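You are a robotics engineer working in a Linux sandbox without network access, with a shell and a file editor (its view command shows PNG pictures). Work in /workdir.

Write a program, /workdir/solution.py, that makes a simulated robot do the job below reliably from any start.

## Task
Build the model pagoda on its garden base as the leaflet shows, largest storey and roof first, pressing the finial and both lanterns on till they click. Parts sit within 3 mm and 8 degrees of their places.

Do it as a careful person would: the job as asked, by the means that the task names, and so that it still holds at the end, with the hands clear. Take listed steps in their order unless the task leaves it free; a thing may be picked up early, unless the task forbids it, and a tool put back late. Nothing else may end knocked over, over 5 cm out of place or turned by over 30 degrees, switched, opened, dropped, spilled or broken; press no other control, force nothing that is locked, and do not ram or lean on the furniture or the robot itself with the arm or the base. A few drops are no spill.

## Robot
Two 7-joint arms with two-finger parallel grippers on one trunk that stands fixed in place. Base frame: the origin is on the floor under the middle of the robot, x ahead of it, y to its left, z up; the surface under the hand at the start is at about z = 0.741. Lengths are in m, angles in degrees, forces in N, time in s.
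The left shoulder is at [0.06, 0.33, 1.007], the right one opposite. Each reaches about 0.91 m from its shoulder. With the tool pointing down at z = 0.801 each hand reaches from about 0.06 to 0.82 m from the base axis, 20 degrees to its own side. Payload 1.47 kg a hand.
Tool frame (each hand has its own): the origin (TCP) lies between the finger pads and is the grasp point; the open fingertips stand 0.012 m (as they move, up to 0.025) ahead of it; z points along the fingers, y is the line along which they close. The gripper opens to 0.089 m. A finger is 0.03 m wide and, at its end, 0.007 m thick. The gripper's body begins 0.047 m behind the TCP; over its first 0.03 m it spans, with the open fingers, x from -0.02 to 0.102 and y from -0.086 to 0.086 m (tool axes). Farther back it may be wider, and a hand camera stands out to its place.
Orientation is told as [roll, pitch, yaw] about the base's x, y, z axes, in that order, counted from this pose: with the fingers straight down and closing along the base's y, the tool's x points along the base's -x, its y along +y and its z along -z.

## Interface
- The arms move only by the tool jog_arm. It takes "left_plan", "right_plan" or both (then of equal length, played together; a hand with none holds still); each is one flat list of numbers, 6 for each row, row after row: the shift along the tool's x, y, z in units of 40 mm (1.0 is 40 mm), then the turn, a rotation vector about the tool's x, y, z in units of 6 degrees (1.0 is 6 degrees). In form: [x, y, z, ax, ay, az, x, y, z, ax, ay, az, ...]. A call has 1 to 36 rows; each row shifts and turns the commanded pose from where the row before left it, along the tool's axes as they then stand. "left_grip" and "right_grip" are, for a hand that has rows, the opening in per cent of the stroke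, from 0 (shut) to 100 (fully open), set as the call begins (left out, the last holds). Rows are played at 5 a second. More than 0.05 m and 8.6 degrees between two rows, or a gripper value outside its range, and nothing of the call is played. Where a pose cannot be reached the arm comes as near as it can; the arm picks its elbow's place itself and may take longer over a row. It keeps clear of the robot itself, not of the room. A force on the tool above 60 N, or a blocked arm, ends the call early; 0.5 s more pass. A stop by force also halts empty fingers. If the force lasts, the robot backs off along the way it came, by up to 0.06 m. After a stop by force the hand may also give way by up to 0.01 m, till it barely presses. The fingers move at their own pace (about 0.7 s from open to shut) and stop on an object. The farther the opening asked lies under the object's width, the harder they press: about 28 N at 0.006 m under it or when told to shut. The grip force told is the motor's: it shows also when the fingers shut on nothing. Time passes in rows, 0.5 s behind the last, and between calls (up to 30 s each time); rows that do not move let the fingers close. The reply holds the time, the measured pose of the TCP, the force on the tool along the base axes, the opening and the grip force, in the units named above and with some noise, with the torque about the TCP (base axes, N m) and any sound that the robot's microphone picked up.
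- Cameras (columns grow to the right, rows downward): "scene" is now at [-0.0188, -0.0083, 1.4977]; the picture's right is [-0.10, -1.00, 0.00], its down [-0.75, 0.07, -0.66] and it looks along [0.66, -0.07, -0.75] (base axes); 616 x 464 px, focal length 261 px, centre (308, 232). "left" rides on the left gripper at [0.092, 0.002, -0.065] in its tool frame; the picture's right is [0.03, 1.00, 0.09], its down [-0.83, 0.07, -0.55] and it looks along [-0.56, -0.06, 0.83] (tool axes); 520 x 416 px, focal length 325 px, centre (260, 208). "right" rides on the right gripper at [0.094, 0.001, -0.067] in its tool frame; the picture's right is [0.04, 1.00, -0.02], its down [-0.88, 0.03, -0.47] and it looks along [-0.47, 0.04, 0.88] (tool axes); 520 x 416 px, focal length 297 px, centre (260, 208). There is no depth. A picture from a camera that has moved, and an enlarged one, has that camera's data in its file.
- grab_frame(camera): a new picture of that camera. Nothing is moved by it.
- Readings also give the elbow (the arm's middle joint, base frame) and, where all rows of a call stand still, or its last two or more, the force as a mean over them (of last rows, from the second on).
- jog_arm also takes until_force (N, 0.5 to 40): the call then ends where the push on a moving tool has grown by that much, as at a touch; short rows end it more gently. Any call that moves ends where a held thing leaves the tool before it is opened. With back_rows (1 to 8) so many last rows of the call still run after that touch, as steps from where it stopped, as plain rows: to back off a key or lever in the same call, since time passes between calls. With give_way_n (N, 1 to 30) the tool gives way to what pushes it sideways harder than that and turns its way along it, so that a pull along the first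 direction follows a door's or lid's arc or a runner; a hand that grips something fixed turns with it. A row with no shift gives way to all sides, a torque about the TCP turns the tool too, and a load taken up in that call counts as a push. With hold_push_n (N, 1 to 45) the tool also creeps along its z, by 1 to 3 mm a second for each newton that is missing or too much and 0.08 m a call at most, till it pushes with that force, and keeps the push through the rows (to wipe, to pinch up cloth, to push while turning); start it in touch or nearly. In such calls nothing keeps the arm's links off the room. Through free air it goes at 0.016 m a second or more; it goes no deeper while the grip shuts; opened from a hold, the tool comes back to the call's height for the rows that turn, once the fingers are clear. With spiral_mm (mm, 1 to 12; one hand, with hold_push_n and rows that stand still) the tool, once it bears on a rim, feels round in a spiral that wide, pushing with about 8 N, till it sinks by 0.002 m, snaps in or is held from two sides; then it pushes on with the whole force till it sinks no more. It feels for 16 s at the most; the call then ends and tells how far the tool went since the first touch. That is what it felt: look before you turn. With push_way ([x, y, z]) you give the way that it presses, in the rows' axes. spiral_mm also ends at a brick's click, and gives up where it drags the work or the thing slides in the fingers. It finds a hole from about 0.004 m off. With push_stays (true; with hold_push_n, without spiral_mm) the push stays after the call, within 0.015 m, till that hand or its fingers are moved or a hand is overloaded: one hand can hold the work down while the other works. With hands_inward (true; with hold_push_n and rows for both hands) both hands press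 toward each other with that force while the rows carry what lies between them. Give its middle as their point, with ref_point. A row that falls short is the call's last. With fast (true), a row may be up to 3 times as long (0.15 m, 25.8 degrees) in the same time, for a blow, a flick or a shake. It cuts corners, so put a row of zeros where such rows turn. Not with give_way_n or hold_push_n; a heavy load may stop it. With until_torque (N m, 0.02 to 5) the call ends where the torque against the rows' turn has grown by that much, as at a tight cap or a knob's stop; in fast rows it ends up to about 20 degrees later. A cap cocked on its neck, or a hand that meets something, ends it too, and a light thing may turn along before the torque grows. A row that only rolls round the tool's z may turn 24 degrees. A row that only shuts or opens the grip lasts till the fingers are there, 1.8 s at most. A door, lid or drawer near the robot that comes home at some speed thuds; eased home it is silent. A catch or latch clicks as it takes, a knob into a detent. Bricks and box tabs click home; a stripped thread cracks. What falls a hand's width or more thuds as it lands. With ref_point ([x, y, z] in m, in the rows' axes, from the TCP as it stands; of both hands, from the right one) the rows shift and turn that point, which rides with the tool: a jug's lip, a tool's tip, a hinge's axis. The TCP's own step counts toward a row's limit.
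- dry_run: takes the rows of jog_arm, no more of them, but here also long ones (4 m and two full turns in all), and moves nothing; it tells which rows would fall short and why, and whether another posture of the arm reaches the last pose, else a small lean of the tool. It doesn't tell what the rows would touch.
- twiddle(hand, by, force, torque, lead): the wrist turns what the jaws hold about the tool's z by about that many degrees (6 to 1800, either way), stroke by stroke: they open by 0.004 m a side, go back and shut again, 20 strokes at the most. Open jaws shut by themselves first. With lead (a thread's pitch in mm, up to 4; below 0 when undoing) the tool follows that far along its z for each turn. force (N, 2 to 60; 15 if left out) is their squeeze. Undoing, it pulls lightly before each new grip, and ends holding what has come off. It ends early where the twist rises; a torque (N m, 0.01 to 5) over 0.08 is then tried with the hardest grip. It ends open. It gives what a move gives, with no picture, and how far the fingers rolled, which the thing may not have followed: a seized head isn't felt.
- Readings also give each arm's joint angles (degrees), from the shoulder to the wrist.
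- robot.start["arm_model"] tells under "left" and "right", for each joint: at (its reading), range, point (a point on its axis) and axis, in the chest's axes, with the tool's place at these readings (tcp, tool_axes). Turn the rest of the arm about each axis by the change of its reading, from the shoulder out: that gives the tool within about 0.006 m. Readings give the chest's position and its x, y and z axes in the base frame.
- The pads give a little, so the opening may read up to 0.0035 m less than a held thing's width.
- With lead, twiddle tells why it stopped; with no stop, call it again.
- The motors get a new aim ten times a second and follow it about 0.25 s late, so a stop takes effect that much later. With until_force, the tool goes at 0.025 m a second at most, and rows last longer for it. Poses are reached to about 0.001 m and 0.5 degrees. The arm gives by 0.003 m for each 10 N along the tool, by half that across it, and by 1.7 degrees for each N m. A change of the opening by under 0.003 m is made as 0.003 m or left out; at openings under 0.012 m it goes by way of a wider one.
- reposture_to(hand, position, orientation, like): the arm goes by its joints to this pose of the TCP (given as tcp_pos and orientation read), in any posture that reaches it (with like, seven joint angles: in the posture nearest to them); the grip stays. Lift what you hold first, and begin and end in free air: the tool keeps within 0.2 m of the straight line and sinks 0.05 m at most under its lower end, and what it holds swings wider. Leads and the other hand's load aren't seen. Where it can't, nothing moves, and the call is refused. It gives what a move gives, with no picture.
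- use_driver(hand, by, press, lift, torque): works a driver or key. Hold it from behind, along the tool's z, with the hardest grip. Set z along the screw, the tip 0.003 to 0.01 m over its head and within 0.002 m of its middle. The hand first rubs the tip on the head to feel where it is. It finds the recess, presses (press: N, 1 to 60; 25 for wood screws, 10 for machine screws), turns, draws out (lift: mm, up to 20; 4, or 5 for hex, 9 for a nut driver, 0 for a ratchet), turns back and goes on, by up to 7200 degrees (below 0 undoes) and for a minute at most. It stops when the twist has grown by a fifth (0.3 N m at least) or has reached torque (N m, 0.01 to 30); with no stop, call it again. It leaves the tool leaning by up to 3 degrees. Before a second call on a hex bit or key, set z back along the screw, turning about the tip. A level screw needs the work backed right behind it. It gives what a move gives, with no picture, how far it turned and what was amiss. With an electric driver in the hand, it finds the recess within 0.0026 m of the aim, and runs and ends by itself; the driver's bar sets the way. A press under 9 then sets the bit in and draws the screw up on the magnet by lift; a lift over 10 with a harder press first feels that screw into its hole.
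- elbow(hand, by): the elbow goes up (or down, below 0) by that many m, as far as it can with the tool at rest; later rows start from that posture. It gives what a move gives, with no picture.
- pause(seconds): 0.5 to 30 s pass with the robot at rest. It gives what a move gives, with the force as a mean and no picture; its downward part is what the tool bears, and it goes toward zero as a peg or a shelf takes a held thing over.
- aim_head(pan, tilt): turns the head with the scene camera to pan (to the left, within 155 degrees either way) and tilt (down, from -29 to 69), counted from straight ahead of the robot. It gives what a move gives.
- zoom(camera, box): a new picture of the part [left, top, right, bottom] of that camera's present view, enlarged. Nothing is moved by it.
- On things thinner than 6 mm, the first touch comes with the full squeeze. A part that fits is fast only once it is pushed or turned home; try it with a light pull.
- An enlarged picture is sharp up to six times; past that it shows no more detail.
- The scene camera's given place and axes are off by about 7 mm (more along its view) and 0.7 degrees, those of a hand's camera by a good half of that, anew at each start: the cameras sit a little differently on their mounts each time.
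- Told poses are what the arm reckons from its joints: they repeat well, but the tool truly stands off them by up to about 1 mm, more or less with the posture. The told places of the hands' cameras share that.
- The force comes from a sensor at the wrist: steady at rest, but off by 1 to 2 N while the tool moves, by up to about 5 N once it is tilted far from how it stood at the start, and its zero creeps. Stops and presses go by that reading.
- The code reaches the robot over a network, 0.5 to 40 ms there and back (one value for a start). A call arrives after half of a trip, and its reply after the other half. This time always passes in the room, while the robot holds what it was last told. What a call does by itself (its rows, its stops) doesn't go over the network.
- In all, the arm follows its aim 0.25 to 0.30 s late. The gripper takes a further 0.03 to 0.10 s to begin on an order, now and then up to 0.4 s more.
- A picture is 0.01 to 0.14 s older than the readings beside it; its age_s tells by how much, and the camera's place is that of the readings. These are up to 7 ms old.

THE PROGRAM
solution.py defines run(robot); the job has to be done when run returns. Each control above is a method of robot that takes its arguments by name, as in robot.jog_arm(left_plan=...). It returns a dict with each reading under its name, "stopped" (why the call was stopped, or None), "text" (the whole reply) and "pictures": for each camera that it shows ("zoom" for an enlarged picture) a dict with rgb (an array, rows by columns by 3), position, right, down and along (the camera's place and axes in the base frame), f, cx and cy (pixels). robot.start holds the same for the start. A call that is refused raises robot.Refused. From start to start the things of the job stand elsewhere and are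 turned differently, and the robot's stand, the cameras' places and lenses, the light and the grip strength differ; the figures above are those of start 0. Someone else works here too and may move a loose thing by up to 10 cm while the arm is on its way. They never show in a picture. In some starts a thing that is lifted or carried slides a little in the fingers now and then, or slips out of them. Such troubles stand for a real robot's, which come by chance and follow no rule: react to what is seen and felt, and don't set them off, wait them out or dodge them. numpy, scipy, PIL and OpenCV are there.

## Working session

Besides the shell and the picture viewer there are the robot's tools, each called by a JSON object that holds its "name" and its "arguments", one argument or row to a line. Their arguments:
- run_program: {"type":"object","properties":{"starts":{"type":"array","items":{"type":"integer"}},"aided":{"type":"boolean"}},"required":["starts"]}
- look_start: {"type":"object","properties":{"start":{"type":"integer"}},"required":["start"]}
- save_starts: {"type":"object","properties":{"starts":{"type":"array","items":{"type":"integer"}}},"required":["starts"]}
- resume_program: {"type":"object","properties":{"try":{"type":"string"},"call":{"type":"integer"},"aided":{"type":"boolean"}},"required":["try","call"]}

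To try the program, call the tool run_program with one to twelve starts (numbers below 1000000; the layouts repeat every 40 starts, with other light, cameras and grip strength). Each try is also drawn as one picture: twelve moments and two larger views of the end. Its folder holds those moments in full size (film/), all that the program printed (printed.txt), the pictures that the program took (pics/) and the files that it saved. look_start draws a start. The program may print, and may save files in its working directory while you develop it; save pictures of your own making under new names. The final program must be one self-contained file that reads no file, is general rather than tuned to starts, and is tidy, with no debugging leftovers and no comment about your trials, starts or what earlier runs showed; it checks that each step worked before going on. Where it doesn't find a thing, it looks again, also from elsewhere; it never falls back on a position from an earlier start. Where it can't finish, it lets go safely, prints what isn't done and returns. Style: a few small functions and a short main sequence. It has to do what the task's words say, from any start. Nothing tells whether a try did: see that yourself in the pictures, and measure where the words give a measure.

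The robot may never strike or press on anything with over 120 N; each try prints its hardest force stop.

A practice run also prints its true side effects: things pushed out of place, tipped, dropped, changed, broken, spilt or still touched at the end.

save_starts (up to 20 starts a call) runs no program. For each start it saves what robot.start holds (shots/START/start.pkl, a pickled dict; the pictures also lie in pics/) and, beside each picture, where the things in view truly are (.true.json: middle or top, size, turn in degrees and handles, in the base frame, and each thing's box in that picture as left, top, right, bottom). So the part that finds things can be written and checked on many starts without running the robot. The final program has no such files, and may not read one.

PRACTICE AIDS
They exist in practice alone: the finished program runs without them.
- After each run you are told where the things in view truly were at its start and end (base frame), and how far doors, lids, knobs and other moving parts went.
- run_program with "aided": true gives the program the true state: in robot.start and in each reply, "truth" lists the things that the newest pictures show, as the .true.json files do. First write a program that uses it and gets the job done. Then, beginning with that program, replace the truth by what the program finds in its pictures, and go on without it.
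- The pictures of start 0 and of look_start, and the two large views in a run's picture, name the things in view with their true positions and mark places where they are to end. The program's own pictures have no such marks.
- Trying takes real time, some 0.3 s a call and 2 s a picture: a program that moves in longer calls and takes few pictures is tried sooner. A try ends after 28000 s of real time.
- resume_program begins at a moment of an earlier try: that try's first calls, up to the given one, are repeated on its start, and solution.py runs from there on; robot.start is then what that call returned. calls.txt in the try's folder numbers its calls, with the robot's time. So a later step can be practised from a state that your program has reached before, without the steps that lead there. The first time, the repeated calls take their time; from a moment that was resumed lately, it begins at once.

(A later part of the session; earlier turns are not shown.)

```bash
cd /workdir && cat src/j_act.py
```

```text
# ---------------------------------------------------------------- taking, fitting and letting go

TOUCH, FIRM = 3, 46       # N


def opening(rig, part, tool, width):
    """How wide the fingers have room to open round a part."""
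    gaps = (np.array([2, 2.5, 3.5, 5, 7]) - part.fallen()) * MM
    costs = crowding(np.array([tool] * len(gaps)), width, gaps, rig.obstacles([part])) + MM / gaps
    return width + 2 * gaps[costs.argmin()]


def empty(move):
    return move.arm.width < max(move.width - 5.5 * MM, 1.5 * MM)


def holds(move):
    return -3.5 * MM < move.arm.width - move.width < 1.5 * MM


def check_grip(move):
    if not holds(move):
        raise Trouble(f"the fingers do not hold the {move.part.name} as they should")


def approach(rig, move, width):
    """Brings the opened fingers down round the part, after a last look with the hand's own camera."""
    arm, part = move.arm, move.part
    arm.other.retire()
    arm.grip(width)
    rise = part.points()[:, 2].max() - (part.pose @ move.tool)[2, 3] + 2 * HOVER
    arm.travel(backed_off(part.pose @ move.tool, rise))
    whole, (focus, radius) = arm.camera.whole(), ((part.pose @ move.tool)[:3, 3], 0.05) if part.fallen() else part.handle()
    views = [arm.camera.close_up(whole, focus, radius + 8 * MM)]
    score = settle(rig, part, views, (1.5, 1.5, 1, 0.1, 0.1, 0.3))
    DBG('  hover', score, part.pose, arm.pose)
    SNAP('hover', views, [part], rig)
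    if score < ABSENT and share_in_view(rig, part, whole) > 0.6:
        raise Trouble(f"the {part.name} is no longer where it was")
    tool = part.pose @ move.tool
    arm.follow([backed_off(tool, height) for height in np.r_[rise - 5 * MM:0:-2.5 * MM, 0]], until_force=TOUCH)
    DBG('  down', untwist(inverse(tool) @ arm.pose) * 1000)
    if apart(arm.pose, tool)[0] > 1.8 * MM:
        arm.slide(backed_off(arm.pose, rise), 5 * MM)
        raise Trouble(f"the fingers met something on their way to the {part.name}")


def sidestep(rig, arm):
    """The least level shift that gets a part just gripped out from under whatever overhangs it."""
    fixed, lift = rig.obstacles([arm.load]), np.linspace(0, 2 * HOVER, 8)[:, None] * UP

    def squeeze(aside, boxes):
        path = np.array([frame(spot) for spot in np.r_[np.linspace(0 * aside, aside, 5), aside + lift]])
        gaps = clearances(path[:, None] @ arm.pose @ boxes, fixed)
        return max(0, (np.minimum(gaps[0], 5 * MM) - gaps).max())

    if squeeze(np.zeros(3), arm.hold @ arm.load.boxes) < 4 * MM:
        return np.zeros(3)
    shifts = [turn("z", degrees)[:3, 0] * k * 8 * MM for k in range(7) for degrees in range(0, 360, 20)]
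    return min(shifts, key=lambda aside: squeeze(aside, arm.carried_boxes()) + 0.02 * np.linalg.norm(aside))


def take(rig, move):
    """Grips the part and lifts it."""
    arm, part = move.arm, move.part
    approach(rig, move, opening(rig, part, part.pose @ move.tool, move.width))
    arm.grip(max(0, move.width - 7 * MM))
    arm.load, arm.hold = part, inverse(arm.pose) @ part.pose
    if move.place.support is rig.mat and 2 * MM < move.width - arm.width < 6 * MM:
        move.width = arm.width
        arm.grip(move.width - 7 * MM)
    DBG('  gripped', move.width * 1000, arm.width * 1000, arm.reading("grasp_force"), arm.reading("contact_force"))
    check_grip(move)
    if not depth_in_place(rig, move) and (aside := sidestep(rig, arm)).any():
        DBG('  sidestep', aside * 1000)
        arm.slide(frame(aside + UP * 2 * MM) @ arm.pose, 2.5 * MM, until_force=TOUCH)
    arm.slide(shift(z=max(2 * HOVER, depth_in_place(rig, move))) @ arm.pose, 5 * MM, until_force=4 * TOUCH)
    check_grip(move)


def hand_over(move):
    """Holds the part out to the other hand, and lets go if that gets hold of it."""
    part, onward = move.part, move.onward
    move.arm.travel(tool_at(move, 0))
    check_grip(move)
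    tool, away = part.pose @ onward.tool, part.pose[:3, 2] * PARTING
    onward.arm.grip(onward.width + 14 * MM)
    onward.arm.travel(frame(away) @ tool)
    onward.arm.slide(tool, 3 * MM, until_force=TOUCH)
    onward.arm.grip(onward.width - 7 * MM)
    DBG('  taken over', untwist(inverse(tool) @ onward.arm.pose) * 1000, onward.width * 1000, onward.arm.width * 1000, onward.arm.reading("contact_force"), move.arm.width * 1000)
    if holds(onward):
        onward.arm.load, onward.arm.hold, move.arm.load = part, inverse(onward.arm.pose) @ part.pose, None
    spare, away = (move, -away) if onward.arm.load else (onward, away)
    spare.arm.grip(spare.width + 10 * MM)
    spare.arm.slide(frame(away) @ spare.arm.pose, 5 * MM)
    with contextlib.suppress(Trouble):
        spare.arm.retire()
    if spare is onward:
        raise Trouble(f"the {spare.arm.hand} hand did not get hold of the {part.name}")


def tool_at(move, height):
    """The tool's pose with the held part so far above its place."""
    return move.place.pose(height) @ inverse(move.arm.hold)


def height_of(move):
    return move.part.pose[2, 3] - move.place.pose()[2, 3]


def above_place(move):
    return np.linalg.norm((move.part.pose - move.place.pose())[:2, 3]) < HOVER


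def clear_height(rig, place):
    """How far above a place its part is well clear of it, and of the pillar if that runs through it."""
    pins = [thing.top()[2] - place.pose()[2, 3] for thing in rig.built if thing.long and place.support in rig.built]
    return max([place.entry, *pins]) + HOVER


def depth_in_place(rig, move):
    """How far the part has to rise to be well clear of its place."""
    return above_place(move) * max(0, clear_height(rig, move.place) - height_of(move))


def meeting(move):
    """Points round the mouth of a place and on the end of the part that goes to it."""
    part, mouth = move.part, move.place.pose(move.place.entry)
    end = part.mesh.points[part.mesh.points[:, 2] < 45 * MM]
    return np.r_[apply(shift(z=-8 * MM) @ mouth, end), apply(shift(z=max(0, height_of(move) - move.place.entry)) @ mouth, end)]


def look_on(move, points, eyes):
    """Takes the free hand to where its camera sees the points across these eyes' lines of sight, if it can."""
    arm, place = move.arm, move.place
    sweep = np.concatenate([shift(z=rise) @ arm.boxes() for rise in np.linspace(-height_of(move), HOVER, 4)])
    with contextlib.suppress(Trouble):
        vantage(arm.other, points, [move.part, place.support, place.guide], points.mean(0) - eyes, sweep)


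def glance(arms, focus, radius):
    """A close-up and a whole view from each of these hands' cameras."""
    wholes = [arm.camera.whole() for arm in arms]
    return [(arm.camera.close_up(whole, focus, radius), whole) for arm, whole in zip(arms, wholes)]


def check_support(rig, move, views):
    """Makes sure that what the held part is to sit on is still there; one smaller than the part is mostly hidden by it."""
    part, support = move.part, move.place.support
    least = ABSENT if support.radius > part.radius else ABSENT / 2
    if support not in rig.vouched and certainty(support, views, rig.things) < least:
        raise Trouble(f"the {support.name} is not to be seen under the {part.name}")


def watch(rig, move, points):
    """Looks at the part with the hands' cameras, and trues its pose against what it is to sit on."""
    arm, part, place = move.arm, move.part, move.place
    focus, radius = (points.min(0) + points.max(0)) / 2, np.ptp(points, axis=0).max() / 2 + 15 * MM
    pairs = glance([arm.other] * arm.other.faces(focus), focus, radius)
    if part.long and arm.load:
        look_on(move, points, [arm.eye, arm.other.eye])
        pairs += glance([arm.other], focus, radius)
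    else:
        pairs += glance([arm], focus, radius)
    views = [view for pair in pairs for view in pair[:1 + part.long]]
    pivot, spreads = (arm.pose, (2, 0.5, 2, 1.5, 4, 1.5)) if arm.load else (frame(part.centre()), (1.5, 1.5, 2, 3, 3, 3))
    before = part.pose
    score = track(rig, part, views, pivot, spreads)
    near = [thing for thing in (rig.base, *rig.built) if np.linalg.norm(thing.centre() - focus) < radius + thing.radius]
    pin_in_sight = arm.load and height_of(move) > place.entry + 15 * MM
    freedoms = [(thing, thing.pose, (0.1, 0.1, 0.3, 0.1, 0.1, 0.1) if thing.long and pin_in_sight else (0.001,) * 6)
                for thing in near] + [(part, pivot, spreads)]
    views = fit(freedoms, views, rig.things)
    if part.shape.period == ROUND:
        part.pose = part.pose @ turn("z", -bearing((inverse(before) @ part.pose)[:3, 0]))
    if arm.load:
        arm.hold = inverse(arm.pose) @ part.pose
    DBG('  watch', score, 'off', untwist(inverse(place.pose(place.entry if arm.load else 0)) @ part.pose) * np.repeat([1000, 57.3], 3), 'moved', untwist(inverse(pivot) @ part.pose @ inverse(before) @ pivot) * np.repeat([1000, 57.3], 3), 'support', [certainty(thing, views, rig.things) for thing in near], 'tip' if place.guide else '', place.guide.top() * 1000 if place.guide else '')
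    SNAP('watch', views, [f[0] for f in freedoms], rig)
    if arm.load and part.shape.seat:
        check_support(rig, move, views)
    return score


def line_up(rig, move):
    """Brings the held part just over the mouth of its place, by sight."""
    arm, place = move.arm, move.place
    for _ in range(4):
        check_grip(move)
        if watch(rig, move, meeting(move)) < ABSENT:
            raise Trouble(f"the {move.part.name} is not to be seen between the fingers")
        if np.all(np.less(apart(arm.aim @ arm.hold, place.pose(place.entry + place.gap)), (1.5 * MM, 1.5))):
            return
        if place.gap < HOVER:
            arm.slide(tool_at(move, place.entry + 17 * MM), 5 * MM, until_force=TOUCH)
        arm.slide(tool_at(move, place.entry + place.gap), 3 * MM, until_force=TOUCH)


def lower(move, ring):
    """Lowers the held part into its place, slowly at the mouth and at the end; where it catches, tries a hair aside,
    at spots round the first, second or third ring."""
    arm, place = move.arm, move.place
    hair = (0.5 * ring + 0.7 * move.part.long) * MM
    for aside in [shift()] + [frame(turn("z", degrees)[:3, 0] * hair) for degrees in range(0, 360, 120 // ring)]:
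        heights = [height_of(move)]
        while heights[-1] > place.drop:
            midway = place.drop + 6 * MM < heights[-1] < place.entry - 12 * MM
            heights.append(max(place.drop, heights[-1] - (3 if midway else 1) * MM))
        arm.follow([aside @ tool_at(move, height) for height in heights], until_force=1.3 * TOUCH)
        DBG('  lower', untwist(inverse(place.pose(height_of(move))) @ move.part.pose)[:2] * 1000, height_of(move) * 1000, arm.reading("contact_force"))
        check_grip(move)
        if height_of(move) < place.drop + 1.3 * MM:
            return True
        arm.slide(shift(z=3 * MM) @ arm.pose)
    return False


def put(rig, move):
    """Carries the held part to its place and sets it in."""
    arm, part, place = move.arm, move.part, move.place
    arm.travel(tool_at(move, clear_height(rig, place)))
    check_grip(move)
    if place.support is rig.mat:
        return arm.slide(tool_at(move, place.drop), 2 * MM, until_force=TOUCH)
    look_on(move, meeting(move), [arm.eye])
    for ring in (1, 2, 3):
        line_up(rig, move)
        if lower(move, ring):
            return
        arm.slide(shift(z=place.entry + place.gap + 3 * MM - height_of(move)) @ arm.pose, 5 * MM)
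    raise Trouble(f"the {part.name} does not go in")


def let_go(rig, move):
    """Opens the fingers and draws them up and away."""
    arm, part = move.arm, move.part
    arm.load = None
    arm.grip(opening(rig, part, arm.pose, max(move.width, arm.width)))
    arm.slide(backed_off(arm.pose, part.points()[:, 2].max() - arm.pose[2, 3] + 1.5 * HOVER), 6 * MM)


def bear_down(rig, arm):
    """Pushes straight down, harder and harder, till there is a click or the push is firm; then eases off.
    The arm is springy: it is steered back as it drifts aside, and the last part of a firm push comes in one stroke,
    since the robot lets up soon after its tool lags far behind the aim."""
    straight, rest, pushed, stopped = arm.pose[:3, 3], arm.reading("contact_force"), np.zeros(3), None
    while not (rig.clicked or stopped):
        drift, force = straight - arm.pose[:3, 3], arm.reading("contact_force") - rest
        DBG('  press', drift * 1000, force)
        if drift[2] > 10 * MM or force[2] > FIRM - 2 or pushed[2] < -45 * MM:
            break
        step = np.r_[0.8 * (drift + 0.25 * MM * force)[:2], -2 * MM]
        if pushed[2] < -35 * MM:
            step = pushed * (FIRM / max(force[2], 25) - 1)
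        stopped = arm.slide(frame(step) @ arm.aim, 40 * MM)
        pushed += step
    if not stopped:
        arm.slide(frame(arm.pose[:3, 3] - straight - pushed + UP * 2 * MM) @ arm.aim, 4 * MM)


def press(rig, part):
    """Presses on a part's point till it clicks. Fingers that have shut over the point stay shut, so as not to drag it."""
    move, seen = plan_press(rig, part), part.pose
    approach(rig, move, move.width)
    arm, part.pose = move.arm, seen
    bear_down(rig, arm)
    DBG('  eased', arm.reading("contact_force"), arm.width * 1000)
    if arm.width > 3 * MM:
        arm.grip(move.width + 8 * MM)
    arm.slide(shift(z=1.3 * HOVER) @ arm.pose, 4 * MM)
    if not rig.clicked:
        raise Trouble(f"the {part.name} does not click")


def nudge(rig, move):
    """Shoves a part gently with the shut fingers."""
    arm, part = move.arm, move.part
    DBG('nudge', part.name, move.cost, part.pose @ move.tool, move.push * 1000)
    approach(rig, move, 0)
    start = arm.pose[:3, 3]
    arm.slide(frame(move.push) @ arm.aim, 2.5 * MM, until_force=2.5 * TOUCH)
    DBG('  nudged', (arm.pose[:3, 3] - start) * 1000, arm.reading("contact_force"))
    part.pose = frame(arm.pose[:3, 3] - start - unit(move.push) * 3 * MM) @ part.pose
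    arm.slide(frame(-unit(move.push) * 2 * MM) @ arm.pose)
    arm.slide(shift(z=2.5 * HOVER) @ arm.pose, 4 * MM)


def drag(rig, move):
    """Bears lightly on the lying pillar with the fingertips and takes it along."""
    arm = move.arm
    DBG('drag', move.cost, move.part.pose @ move.tool, move.push * 1000)
    approach(rig, move, move.width)
    start = arm.pose
    if arm.slide(shift(z=-6 * MM) @ arm.aim, 0.3 * MM, until_force=TOUCH):
        DBG('  touched', arm.pose, arm.reading("contact_force"))
        arm.slide(shift(z=-0.7 * MM) @ arm.aim)
        DBG('  bearing', arm.pose, arm.reading("contact_force"))
        arm.slide(frame(move.push) @ arm.aim, MM, rest=2, until_force=3 * TOUCH)
    DBG('  dragged', arm.pose, arm.reading("contact_force"))
    move.part.pose = shift(*(arm.pose - start)[:2, 3] * (1 if move.width else 0.5)) @ move.part.pose
    arm.slide(shift(z=3 * MM) @ arm.aim, 0.5 * MM)
    arm.slide(shift(z=2 * HOVER) @ arm.aim, 5 * MM)


def seated(part, place):
    """Whether the part sits in its place; one with a guide would be far off if it had missed its hole or pin."""
    off = inverse(place.pose()) @ part.pose
    turned = part.shape.period != ROUND and abs(wrap(bearing(off[:3, 0]), part.shape.period)) > 5
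    miss = apply(off, part.middle) - part.middle
    miss[2] -= np.clip(miss[2], 0, place.drop * place.clicks)
    leeway = (5, 5, 5 if part.long else 2.2) if place.guide else 2.2
    return np.linalg.norm(miss / leeway) < MM and angle(off[:3, 2], UP) < 3 and not turned


def put_back(rig, move, origin):
    """Sets what the fingers still hold down where it came from; a part that has left them has to be found anew."""
    arm, part, tool = move.arm, move.part, origin @ move.tool
    if not empty(move) and apart(arm.pose, tool)[0] > 2 * HOVER:
        arm.slide(shift(z=depth_in_place(rig, move)) @ arm.pose, 5 * MM)
        with contextlib.suppress(Trouble):
            arm.travel(shift(z=2 * HOVER) @ tool)
            if part.long:
                lower(replace(move, place=Place(rig.holder, inverse(rig.holder.pose) @ origin, HOVER, drop=HOVER / 2)), 3)
    if not empty(move):
        arm.slide(shift(z=tool[2, 3] - arm.pose[2, 3]) @ arm.pose, 2 * MM, until_force=TOUCH)
    fallen = empty(move)
    let_go(rig, move)
    if fallen and above_place(move):
        part.pose = move.place.pose()
    elif fallen:
        part.pose = shift(z=rig.mat.pose[2, 3] - part.points()[:, 2].min()) @ part.pose
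        rig.forget(part)


def straighten_tower(rig):
    """Notes that the pillar has drawn the storeys and roofs into line over the plinth."""
    for part in rig.built:
        if part.shape.seat:
            part.pose = frame((rig.base.pose - part.pose)[:3, 3] * (1, 1, 0)) @ part.pose


def carry_out(rig, move):
    """Makes a move, and looks how the part then lies."""
    DBG('move', move.part.name, move.arm.hand, move.cost, 'tool', move.tool, 'to', move.place.pose())
    origin = move.part.pose
    try:
        take(rig, move)
        if move.onward:
            hand_over(move)
            move, origin = move.onward, move.onward.place.pose()
        put(rig, move)
    except Trouble:
        DBG('mishap', __import__('sys').exc_info()[1], move.arm.width * 1000, move.part.pose)
        if move.arm.load:
            put_back(rig, move, origin)
        raise
    let_go(rig, move)
    move.part.pose = shift(z=-height_of(move)) @ move.part.pose
    if move.part.long and move.place.guide:
        move.part.pose = move.place.pose()
        straighten_tower(rig)
    focus, radius = move.part.handle()
    if move.place.support is not rig.mat and watch(rig, move, focus + np.array([[-0.8], [0.8]]) * radius) < ABSENT:
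        raise Trouble(f"the {move.part.name} did not stay where it was put")
    if (pin := move.place.guide) and pin.long and seated(move.part, move.place):
        pin.pose = frame((move.part.top() - pin.top()) * (1, 1, 0)) @ pin.pose
```

```bash
cd /workdir && cat src/e_robot.py src/f_setup.py
```

```text
# ---------------------------------------------------------------- the robot

def camera_pose(picture):
    axes = np.c_[picture["right"], picture["down"], picture["along"]]
    return frame(picture["position"], Rotation.from_matrix(axes).as_matrix())


class Rig:
    """The robot with its latest readings, and the things known to be round it."""

    def __init__(self, robot):
        self.robot, self.readings, self.moved, self.clicked = robot, dict(robot.start), 0.0, False
        self.desk = self.base = self.mat = self.holder = self.leaflet = None
        self.things, self.parts, self.built = [], [], []
        self.vouched, self.doubted, self.unfound, self.last_seen = [], [], [], {}
        self.arms = [Arm(self, hand) for hand in HANDS]
        self.head = Camera(self, "scene")

    def call(self, control, **arguments):
        try:
            reply = getattr(self.robot, control)(**arguments)
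        except self.robot.Refused as refusal:
            raise Trouble(f"{control} was refused: {refusal}") from None
        self.readings.update(reply)
        heard = str(reply.get("heard"))
        self.clicked = (self.clicked or "snap" in heard or "click" in heard) and "pop" not in heard
        if control == "reposture_to":
            self.moved = reply["t"]
        for arm in self.arms:
            if arm.load:
                arm.load.pose = arm.pose @ arm.hold
        return reply

    def loose(self):
        return [part for part in self.parts if part.pose is not None and part not in self.built]

    def standing(self):
        return [self.base, self.holder, *self.built, *self.loose()]

    def forget(self, part):
        """Drops a part's pose; the arms keep off that spot till the part is found again."""
        self.last_seen[part], part.pose = part.at(part.pose), None

    def obstacles(self, without=()):
        """Boxes round the known things; the pillar, which topples at a touch, gets a wider berth while it is loose."""
        known = [self.last_seen.get(thing) if thing.pose is None else thing for thing in self.things if thing not in without]
        boxes = [thing.pose @ thing.boxes * ((1.6, 1.6, 1, 1) if thing.long and thing not in self.built else 1)
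                 for thing in known if thing]
        return np.concatenate(boxes if self.built or self.loose() else boxes + [self.base.pose @ unexplored()])


class Camera:
    def __init__(self, rig, name):
        self.rig, self.name, self.correction = rig, name, np.eye(4)
        self.green, self.grey_by_green = np.array([60, 100, 85]), np.array([2.2, 1.42, 1.6])
        self.first = rig.readings["pictures"][name]
        self.size = np.array(np.shape(self.first["rgb"])[1::-1])

    def view(self, picture):
        covers = box_faces(np.concatenate([arm.boxes() for arm in self.rig.arms]))
        return View(np.asarray(picture["rgb"], np.uint8), camera_pose(picture) @ self.correction, picture["f"],
                    np.array([picture["cx"], picture["cy"]]) - 0.5, self.green * self.grey_by_green, covers)

    def enlarged(self, whole, corner, size):
        """An enlarged picture, with its colours brought into line with the whole view's."""
        left, top, right, bottom = (int(v) for v in np.round(np.r_[corner, corner + size]))
        picture = self.rig.call("zoom", camera=self.name, box=[left, top, right, bottom])["pictures"]["zoom"]
        gain = (whole.rgb[top:bottom, left:right].mean((0, 1)) + 1) / (np.mean(picture["rgb"], (0, 1)) + 1)
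        return {**picture, "rgb": np.minimum(picture["rgb"] * gain, 255)}

    def whole(self):
        if self.rig.readings["t"] < self.rig.moved + 0.4:
            self.rig.call("pause", seconds=0.5)
        picture = self.rig.call("grab_frame", camera=self.name)["pictures"][self.name]
        rgb = np.asarray(picture["rgb"])[::4, ::4]
        if greenish(rgb).mean() > 0.03:
            self.green = np.median(rgb[greenish(rgb)], 0) + 1
        return self.view(picture)

    def doubled(self):
        """The whole view, put together from four enlarged quarters."""
        whole, half = self.whole(), self.size / 2
        rows = [[self.enlarged(whole, half * (u, v), half) for u in (0, 1)] for v in (0, 1)]
        return self.view({**rows[0][0], "rgb": np.vstack([np.hstack([p["rgb"] for p in row]) for row in rows])})

    def close_up(self, whole, point, radius):
        """An enlarged view of what the present whole view shows within a radius of the point."""
        size = self.size * np.clip(2.2 * radius / whole.pixel_size(point) / self.size[1], 1 / 6, 1)
        return self.view(self.enlarged(whole, np.clip(whole.project(point) - size / 2, 0, self.size - size), size))


class Arm:
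    def __init__(self, rig, hand):
        self.rig, self.hand, self.camera = rig, hand, Camera(rig, hand)
        chest = frame(rig.readings["chest position"], np.array(rig.readings["chest axes"]).T)
        self.kinematics = Kinematics(rig.readings["arm_model"][hand], chest)
        self.side = np.sign(self.kinematics.points[0, 1])
        self.home = frame(self.kinematics.points[0] + (0.3, 0.07 * self.side, 0.1)) @ attitude(0)
        self.home_posture = self.kinematics.solve([self.home])[0][0]
        self.mount = inverse(self.pose) @ camera_pose(self.camera.first)
        self.aim, self.load, self.hold = self.pose, None, None

    def reading(self, name):
        return np.array(self.rig.readings[f"{self.hand}_{name}"])

    @property
    def pose(self):
        axes = Rotation.from_euler("xyz", self.reading("orientation"), degrees=True).as_matrix()
        return frame(self.reading("tcp_pos"), axes) @ turn("y", 180)

    @property
    def width(self):
        return float(self.reading("width"))

    @property
    def eye(self):
        return (self.pose @ self.mount)[:3, 3]

    @property
    def other(self):
        return next(arm for arm in self.rig.arms if arm is not self)

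    def outward(self, point):
        return bearing(point - self.kinematics.points[0])

    def carried_boxes(self):
        boxes = hand_boxes(self.width)
        return np.concatenate([boxes, self.hold @ self.load.boxes]) if self.load else boxes

    def boxes(self):
        links = self.kinematics.link_boxes([self.reading("joint angles")])[0][0]
        return np.concatenate([links, self.pose @ hand_boxes(self.width)])

    def gaps(self, postures, keep_off=()):
        """For each posture, the gap between each obstacle and the arm with its load; and the tool's pose."""
        links, tools = self.kinematics.link_boxes(postures)
        moving = np.concatenate([links, tools[:, None] @ self.carried_boxes()], 1)
        return np.c_[clearances(moving, self.rig.obstacles([self.load]), 35 * MM),
                     clearances(moving, np.array([*self.other.boxes(), *keep_off]), 55 * MM) - 20 * MM], tools

    def effort(self, poses, fixed):
        """How awkward it is to reach each pose, with the other arm at home; infinite if it cannot be done."""
        postures, reached = self.kinematics.solve(poses)
        links, tools = self.kinematics.link_boxes(postures)
        parked = self.other.kinematics.link_boxes([self.other.home_posture])[0][0]
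        reached &= (self.kinematics.room(postures).min(1) > 4) & (clearances(links, fixed).min(1) > 15 * MM)
        reached &= clearances(np.concatenate([links, tools[:, None] @ hand_boxes(0)[-4:]], 1),
                              np.concatenate([parked, self.other.home @ hand_boxes(OPEN)]), 0.05).min(1) > 0.04
        return np.where(reached, self.kinematics.strain(postures), np.inf)

    def exits(self, pose, posture):
        """Poses and postures above, behind and beside this one."""
        poses = [shift(-back, 0, up) @ pose for back in (0, 0.1, 0.2) for up in (0.04, 0.1, 0.2, 0.3)]
        poses += [shift(0, aside, 0.1) @ pose for aside in (-0.12, 0.12)]
        return [node[:2] for node in zip(poses, *self.kinematics.solve(poses, posture)) if node[2]]

    def way_out(self, posture):
        """Poses and postures that lead from a tight spot, step by step, upward and to ever more room."""
        nodes = []
        for _ in range(12):
            poses = [self.kinematics.chain([posture])[2][0] @ twist(step)
                     for step in unit(RANDOM.normal(size=(100, 6))) * np.repeat([22 * MM, 0.13], 3)]
            postures, reached = self.kinematics.solve(poses, posture)
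            gaps, tools = self.gaps(postures)
            cramped = np.log(np.exp(-gaps / (5 * MM)).sum(1)) - tools[:, 2, 3] / 0.04 + self.kinematics.strain(postures)
            k = np.where(reached, cramped, np.inf).argmin()
            nodes.append((tools[k], posture := postures[k]))
        return nodes + self.exits(*nodes[-1])

    def route(self, goal, posture):
        """Poses and postures by which the joints can go to the goal without coming near anything;
        a load stays over the mat as far as possible."""
        nodes = [(self.pose, self.reading("joint angles")), (goal, posture), (self.home, self.home_posture)]
        nodes += self.exits(*nodes[0]) + self.exits(*nodes[1])
        end_gaps, ends = self.gaps([nodes[0][1], posture])

        def length(a, b):
            return apart(nodes[a][0], nodes[b][0])[0] + 0.003 * np.abs(nodes[a][1] - nodes[b][1]).max()

        @functools.cache
        def leeway(a, b):
            """What share of the wished margin is kept between two nodes; near the ends less is wished."""
            gaps, tools = self.gaps(np.linspace(nodes[a][1], nodes[b][1], 2 + int(length(a, b) / 0.012)))
            away = np.linalg.norm(tools[:, None, :2, 3] - ends[:, :2, 3], axis=2)[..., None]
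            margin = min(12 * MM + 0.04 * length(a, b), 34 * MM)
            wished = np.minimum(margin, (end_gaps - 1.5 * MM + 0.15 * away).min(1))
            return (1 + (gaps - wished) / np.maximum(wished, 4 * MM)).min()

        for attempt, least in enumerate((1, 1, 0.75, 0.5)):
            if attempt == 1:
                nodes += [node for k in (0, 1) if end_gaps[k].min() < 30 * MM for node in self.way_out(nodes[k][1])]
            tolls = [0.4 if self.load and not on_mat(self.rig.mat, pose[:3, 3]) else 0.05 for pose, _ in nodes]
            queue, left = [(0.0, 0.0, [0])], set(range(len(nodes)))
            while queue:
                _, cost, path = heapq.heappop(queue)
                if path[-1] in left and (len(path) == 1 or leeway(*path[-2:]) >= least):
                    if path[-1] == 1:
                        DBG('  tight route', least) if attempt else 0
                        return [nodes[k] for k in path[1:]]
                    left.remove(path[-1])
                    for k in left:
                        onward = cost + length(path[-1], k) + tolls[k]
                        heapq.heappush(queue, (onward + length(k, 1), onward, path + [k]))
        raise Trouble(f"the {self.hand} arm finds no free way")

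    def travel(self, goal, detours=3):
        """Goes to a pose through free air; where the robot picks another posture on the way, the rest is planned anew."""
        postures, reached = self.kinematics.solve([goal])
        if not reached[0]:
            raise Trouble(f"the {self.hand} arm cannot reach there")
        if np.any(np.greater(apart(self.pose, goal), (2 * MM, 1))):
            for pose, posture in self.route(goal, postures[0]):
                (self.carry if self.load else self.reposture)(pose, posture)
                if detours and np.abs(posture - self.reading("joint angles")).max() > 17:
                    return self.travel(goal, detours - 1)

    def retire(self):
        """Goes home; if there is no way, the other arm goes home first."""
        try:
            self.travel(self.home)
        except Trouble:
            if self.other.load:
                raise
            self.other.travel(self.other.home)
            self.travel(self.home)

    def reposture(self, pose, posture, splits=4):
        """Goes by the joints, in stages short enough to leave the robot no other posture or path to choose."""
        now = self.reading("joint angles")
        postures = np.linspace(now, posture, 3 + int(np.abs(posture - now).max() / 2.5))
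        path = self.kinematics.chain(postures)[2]
        way = path[:, :3, 3] - path[0, :3, 3]
        swing, sag = np.linalg.norm(np.cross(way, unit(way[-1])), axis=1).max(), min(0, way[-1, 2]) - way[:, 2].min()
        stage = 100 if posture[5] > -20 and posture[1] > -55 else 19
        if splits and (swing > 0.16 or sag > 0.03 or np.abs(posture - now).max() > stage):
            self.reposture(path[len(path) // 2], postures[len(path) // 2], splits - 1)
            return self.reposture(pose, posture, splits - 1)
        angles = Rotation.from_matrix((pose @ turn("y", 180.001))[:3, :3]).as_euler("xyz", degrees=True)
        try:
            stopped = self.rig.call("reposture_to", hand=self.hand, position=pose[:3, 3].tolist(),
                                    orientation=angles.tolist(), like=posture.tolist())["stopped"]
            self.note_aim(pose, stopped)
        except Trouble:
            DBG('refused', self.hand, pose, now, posture, __import__('sys').exc_info()[1])
            stopped = self.follow([*path[1:-1], pose, pose])
        DBG('OTHER POSTURE', now, posture, self.reading("joint angles")) if np.abs(posture - self.reading("joint angles")).max() > 17 else 0
        if np.any(np.greater(apart(self.pose, pose), (5 * MM, 2))):
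            raise Trouble(f"the {self.hand} arm did not get where it should: {stopped}")

    def carry(self, pose, posture):
        """Takes the load along the joints' straight way at an even, gentle pace."""
        path = self.kinematics.chain(np.linspace(self.reading("joint angles"), posture, 300))[2]
        ends = inverse(path[0]) @ self.aim, inverse(path[-1]) @ pose
        run = np.cumsum([1e-6] + [np.divide(apart(a, b), (18 * MM, 6)).max() for a, b in zip(path, path[1:])])
        stops = np.searchsorted(run, np.linspace(0, run[-1], int(run[-1]) + 2)[1:])
        if stopped := self.follow([path[k] @ blend(*ends, run[k] / run[-1]) for k in stops] + [pose]):
            raise Trouble(f"the {self.hand} arm was stopped while carrying the {self.load.name}: {stopped}")
        DBG('  carried', len(stops), apart(self.pose, pose)[0] * 1000, self.reading("joint angles") - posture)
        if apart(self.pose, pose)[0] > 2 * MM or np.abs(posture - self.reading("joint angles")).max() > 10:
            self.reposture(pose, posture)

    def note_aim(self, goal, stopped):
        """Keeps track of the commanded pose, from which the next rows count."""
        self.aim = self.pose if stopped or apart(goal, self.pose)[0] > 2 * MM else goal

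    def follow(self, poses, **options):
        """Leads the tool through these poses, one a row; tells why it was stopped, if it was."""
        for k in range(0, len(poses), 36):
            stretch = poses[k:k + 36]
            rows = np.array([untwist(inverse(a) @ b) for a, b in zip([self.aim] + stretch, stretch)])
            options[f"{self.hand}_plan"] = (rows / np.repeat([40 * MM, np.radians(6)], 3)).ravel().tolist()
            stopped = self.rig.call("jog_arm", **options)["stopped"]
            self.note_aim(stretch[-1], stopped)
            if stopped:
                return stopped
        return None

    def slide(self, goal, step=20 * MM, rest=0, **options):
        """Goes straight to a pose in rows of this length, then rests for some rows."""
        distance, degrees = apart(self.aim, goal)
        count = int(np.ceil(max(distance / step, degrees / 4, 1)))
        return self.follow([blend(self.aim, goal, min(1, (k + 1) / count)) for k in range(count + rest)], **options)

    def grip(self, width):
        self.slide(self.aim, rest=1, **{f"{self.hand}_grip": float(np.clip(width / OPEN * 100, 0, 100))})

    def looking_at(self, point, tool, distance, below=0.0):
        """The pose with these tool axes from which the camera sees the point so far below its picture's middle."""
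        return frame(point - apply(tool @ self.mount @ turn("x", -below), UP * distance)) @ tool

    def faces(self, point):
        """Whether the point lies near and in front of the hand's camera."""
        seen = apply(inverse(self.pose @ self.mount), point)
        return bool(0 < seen[2] < 0.45 and np.abs(seen[:2]).max() < 0.75 * seen[2])

    def within_reach(self, poses, keep_off=()):
        """Those of the poses that the arm can take up with room to spare."""
        postures, reached = self.kinematics.solve(poses)
        easy = np.flatnonzero(reached & (self.kinematics.strain(postures) < 0.7))
        return [poses[k] for k in easy[self.gaps(postures, keep_off)[0][easy].min(1) >= 25 * MM]]

    def headroom(self, pose):
        """The narrowest gap on the joints' straight way to a pose."""
        way = np.linspace(self.reading("joint angles"), self.kinematics.solve([pose])[0][0], 8)
        return self.gaps(way[2:])[0].min()
# ---------------------------------------------------------------- finding the work and truing the cameras

DESK_HEIGHT = 0.748
MAT_MIDDLE = -40.5


def plan_view(view, pose, x, y, step):
    """The view's colours on a grid in the x-y plane of a pose, with the grid's points."""
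    grid = np.stack(np.meshgrid(np.arange(*x, step), np.arange(*y, step), [0.0], indexing="ij"), -1)[:, :, 0]
    points = apply(pose, grid)
    pixels = view.project(points)
    return sample(cv2.blur(view.rgb, (3, 3)), pixels) * view.inside(pixels)[..., None], points


def mat_guess(view):
    """The greenest oblong of the mat's size at desk height, and the share of it that is green."""
    best = (0.0, None)
    for yaw in range(-20, 21):
        level = shift(0.55, 0, DESK_HEIGHT) @ turn("z", yaw)
        rgb, points = plan_view(view, level, (-0.4, 0.45), (-0.8, 0.8), 5 * MM)
        share = cv2.blur(cv2.blur(np.float32(greenish(rgb)), (163, 45)), (9, 5))
        if share.max() > best[0]:
            best = (share.max(), frame(points.reshape(-1, 3)[share.argmax()], level[:3, :3]))
    return best


def balance(camera, view, base):
    """Notes how the plinth's grey compares with the mat's green in this camera, unless a shadow lies on either."""
    spots = [(x, y, 24.8) for x in (-20, -15, -10, 10, 15, 20) for y in range(-20, 21, 5)]
    grey = np.median(sample(view.rgb, view.project(apply(base.pose, np.array(spots) * base.mm))), 0)
    if 1.15 < grey[1] / camera.green[1] < 1.8:
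        camera.grey_by_green = (camera.grey_by_green + 2 * grey / camera.green) / 3


def spot_base(base, view, reach, yaws):
    """Where one view shows the garden base near its present pose, and how surely; a coarse search, then a fine one."""
    fine = []
    for depth, size, reach, yaws in ((0.12, 1.5 * MM, reach, yaws), (0.06, 0.7 * MM, 6 * MM, (-0.7, 0, 0.7))):
        sight = base.centre() - view.pose[:3, 3]
        rough = [match(base, [view], [frame(sight * farther) @ about(base, turn("z", yaw)) for yaw in yaws],
                       ball(reach, size), size) for farther in np.linspace(-depth, depth, 13)]
        for found in (base.at(pose) for _, pose in sorted(rough, key=first)[-3:]):
            fit([(found, found.pose, (10, 10, 10, 0.5, 0.5, 3))], [view])
            fine.append((certainty(found, [view]), found.pose))
        base = base.at(max(fine, key=first)[1])
    return max(fine, key=first)


def find_base(rig):
    """The garden base as the head camera sees it."""
    base = Thing("garden base", garden_base())
    for pan in (0, 25, -25):
        rig.call("aim_head", pan=pan, tilt=49)
        whole = rig.head.whole()
        share, mat = mat_guess(whole)
        if share > 0.3:
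            base.pose = mat @ shift(-MAT_MIDDLE * MM)
            view = rig.head.close_up(whole, base.centre(), 0.17)
            score, pose = spot_base(base, view, 0.06, range(-6, 7, 2))
            if score > 0.25:
                balance(rig.head, view, base.at(pose))
                base.pose = frame(view.on_level(view.project(pose[:3, 3]), DESK_HEIGHT)) @ turn("z", bearing(pose[:3, 0]))
                return base, (rig.head, view, pose)
    raise Trouble("the garden base is not to be seen")


def views_of_base(arm, base):
    """Close-ups of the base from six unlike attitudes, far and near, each with the pose at which it shows the base."""
    centre, looks, used = base.centre(), [], [arm.pose]
    tools = [attitude(arm.outward(centre) + heading, tilt) @ turn("z", roll)
             for heading in (0, -40, 40) for tilt in (0, 20, 40, 60) for roll in (0, -40, 40, -80, 80)]
    near, far = (arm.within_reach([arm.looking_at(centre, tool, distance) for distance in distances for tool in tools])
                 for distances in ((0.21, 0.25, 0.29), (0.48, 0.44, 0.4)))
    while near and far and len(looks) < 6 and len(used) < 10:
        poses = far if len(used) in (1, 6) else near
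        used.append(max(poses, key=lambda pose: round(min(apart(pose, old)[1] for old in used))))
        arm.travel(used[-1])
        view = arm.camera.close_up(arm.camera.whole(), centre, 0.09)
        score, pose = spot_base(base, view, 0.04, (-2, 0, 2))
        DBG('base', arm.hand, used[-1], arm.reading("joint angles"), score, pose)
        if score > 0.25:
            base = base.at(pose)
            balance(arm.camera, view, base)
            looks.append((arm.camera, view, pose))
    if len(looks) < 4:
        raise Trouble(f"the {arm.hand} camera does not see the garden base well")
    return looks


def calibrate(base, looks):
    """Finds how the cameras truly sit, together with the base's pose and the kit's scale."""
    cameras = list(dict.fromkeys(camera for camera, _, _ in looks))
    eyes, start = [view.pose for _, view, _ in looks], level(looks[-1][2])
    spreads = np.r_[0.05, [0.03] * 3, 0.001, 0.001, 0.05, ([0.004, 0.004, 0.012] + [0.01] * 3) * len(cameras),
                    ([0.0005] * 3 + [0.001] * 3) * len(looks)]

    def arrange(x):
        base.pose = start @ twist(x[1:7])
        for k, camera in enumerate(cameras):
            camera.correction = twist(x[7 + 6 * k:])
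        for (camera, view, _), eye, offset in zip(looks, eyes, x[-6 * len(looks):].reshape(-1, 6)):
            view.pose = eye @ camera.correction @ twist(offset)
            view.pose[:3, 3] = base.pose[:3, 3] + (view.pose[:3, 3] - base.pose[:3, 3]) / (1 + x[0])

    x, sightings = np.zeros(len(spreads)), []
    for _, view, pose in looks:
        base.pose = pose
        sightings.append(Sighting(view, base, (), 0.7 * MM))
    for tolerance in (100, 10, 1):
        x = adjust(arrange, x, spreads, sightings, tolerance)
    for reach in (2.0, 1.5, 1.0, 0.7, 0.5):
        sightings = [Sighting(view, base, (), reach * MM) for _, view, _ in looks]
        x = adjust(arrange, x, spreads, sightings)
    DBG('calib', 1 + x[0], base.pose, x[7:25] * 1000, np.abs(x[25:].reshape(-1, 6)).max(0) * 1000, [s.clear.mean() for s in sightings], [np.median(np.abs(s.misses())) for s in sightings])
    if min(sighting.clear.mean() for sighting in sightings) < 0.3:
        raise Trouble("the cameras do not agree on the garden base")
    return 1 + x[0]


def furnish(rig, pose, scale):
    """Notes the garden base, what stands round it, and its parts, whose places are not known yet."""
    rig.desk = Thing("desk", surroundings(), 1.0, pose)
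    rig.base = Thing("garden base", garden_base(), scale, pose)
    rig.mat = Thing("mat", cutting_mat(), scale, pose @ shift(MAT_MIDDLE * scale * MM))
    rig.holder = Thing("holder", holder(), scale, pose @ shift(36.3 * scale * MM, -388.3 * scale * MM))
    rig.parts = [Thing(name, shape, scale) for name, shape in kit().items()]
    rig.leaflet = Thing("leaflet", leaflet(), 1.0, pose @ shift(0.103, -0.23, -0.003))
    rig.things = [rig.desk, rig.mat, rig.holder, rig.base, *rig.parts, rig.leaflet]


def find_leaflet(rig):
    """Notes just where the leaflet stands; in the view's hues alone its print does not show."""
    view, sheet = rig.head.whole(), rig.leaflet
    view.rgb = np.uint8(view.rgb / (view.rgb.max(2, keepdims=True) + 1.0) * min(view.white.max(), 255))
    sheet.pose = match(sheet, [view], [sheet.pose], ball(0.1, 2 * MM) * (0.16, 1, 1), 2 * MM, rig.things)[1]
    fit([(sheet, sheet.pose, (3, 3, 0.01, 0.01, 0.01, 0.5))], [view], rig.things)
    DBG('leaflet', inverse(rig.base.pose) @ sheet.pose)


def get_ready(rig):
    """Raises both hands, finds the garden base and trues the cameras on it."""
    for camera in (rig.head, *(arm.camera for arm in rig.arms)):
        camera.correction = np.eye(4)
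    for arm in rig.arms:
        arm.slide(shift(z=max(0, arm.home[2, 3] - arm.pose[2, 3])) @ arm.pose, 30 * MM)
    for arm in rig.arms:
        arm.reposture(arm.home, arm.home_posture)
    base, *looks = find_base(rig)
    furnish(rig, base.pose, 1.0)
    for arm in rig.arms:
        looks += views_of_base(arm, base)
        arm.retire()
    scale = calibrate(base, looks)
    furnish(rig, base.pose, scale)
    find_leaflet(rig)
```

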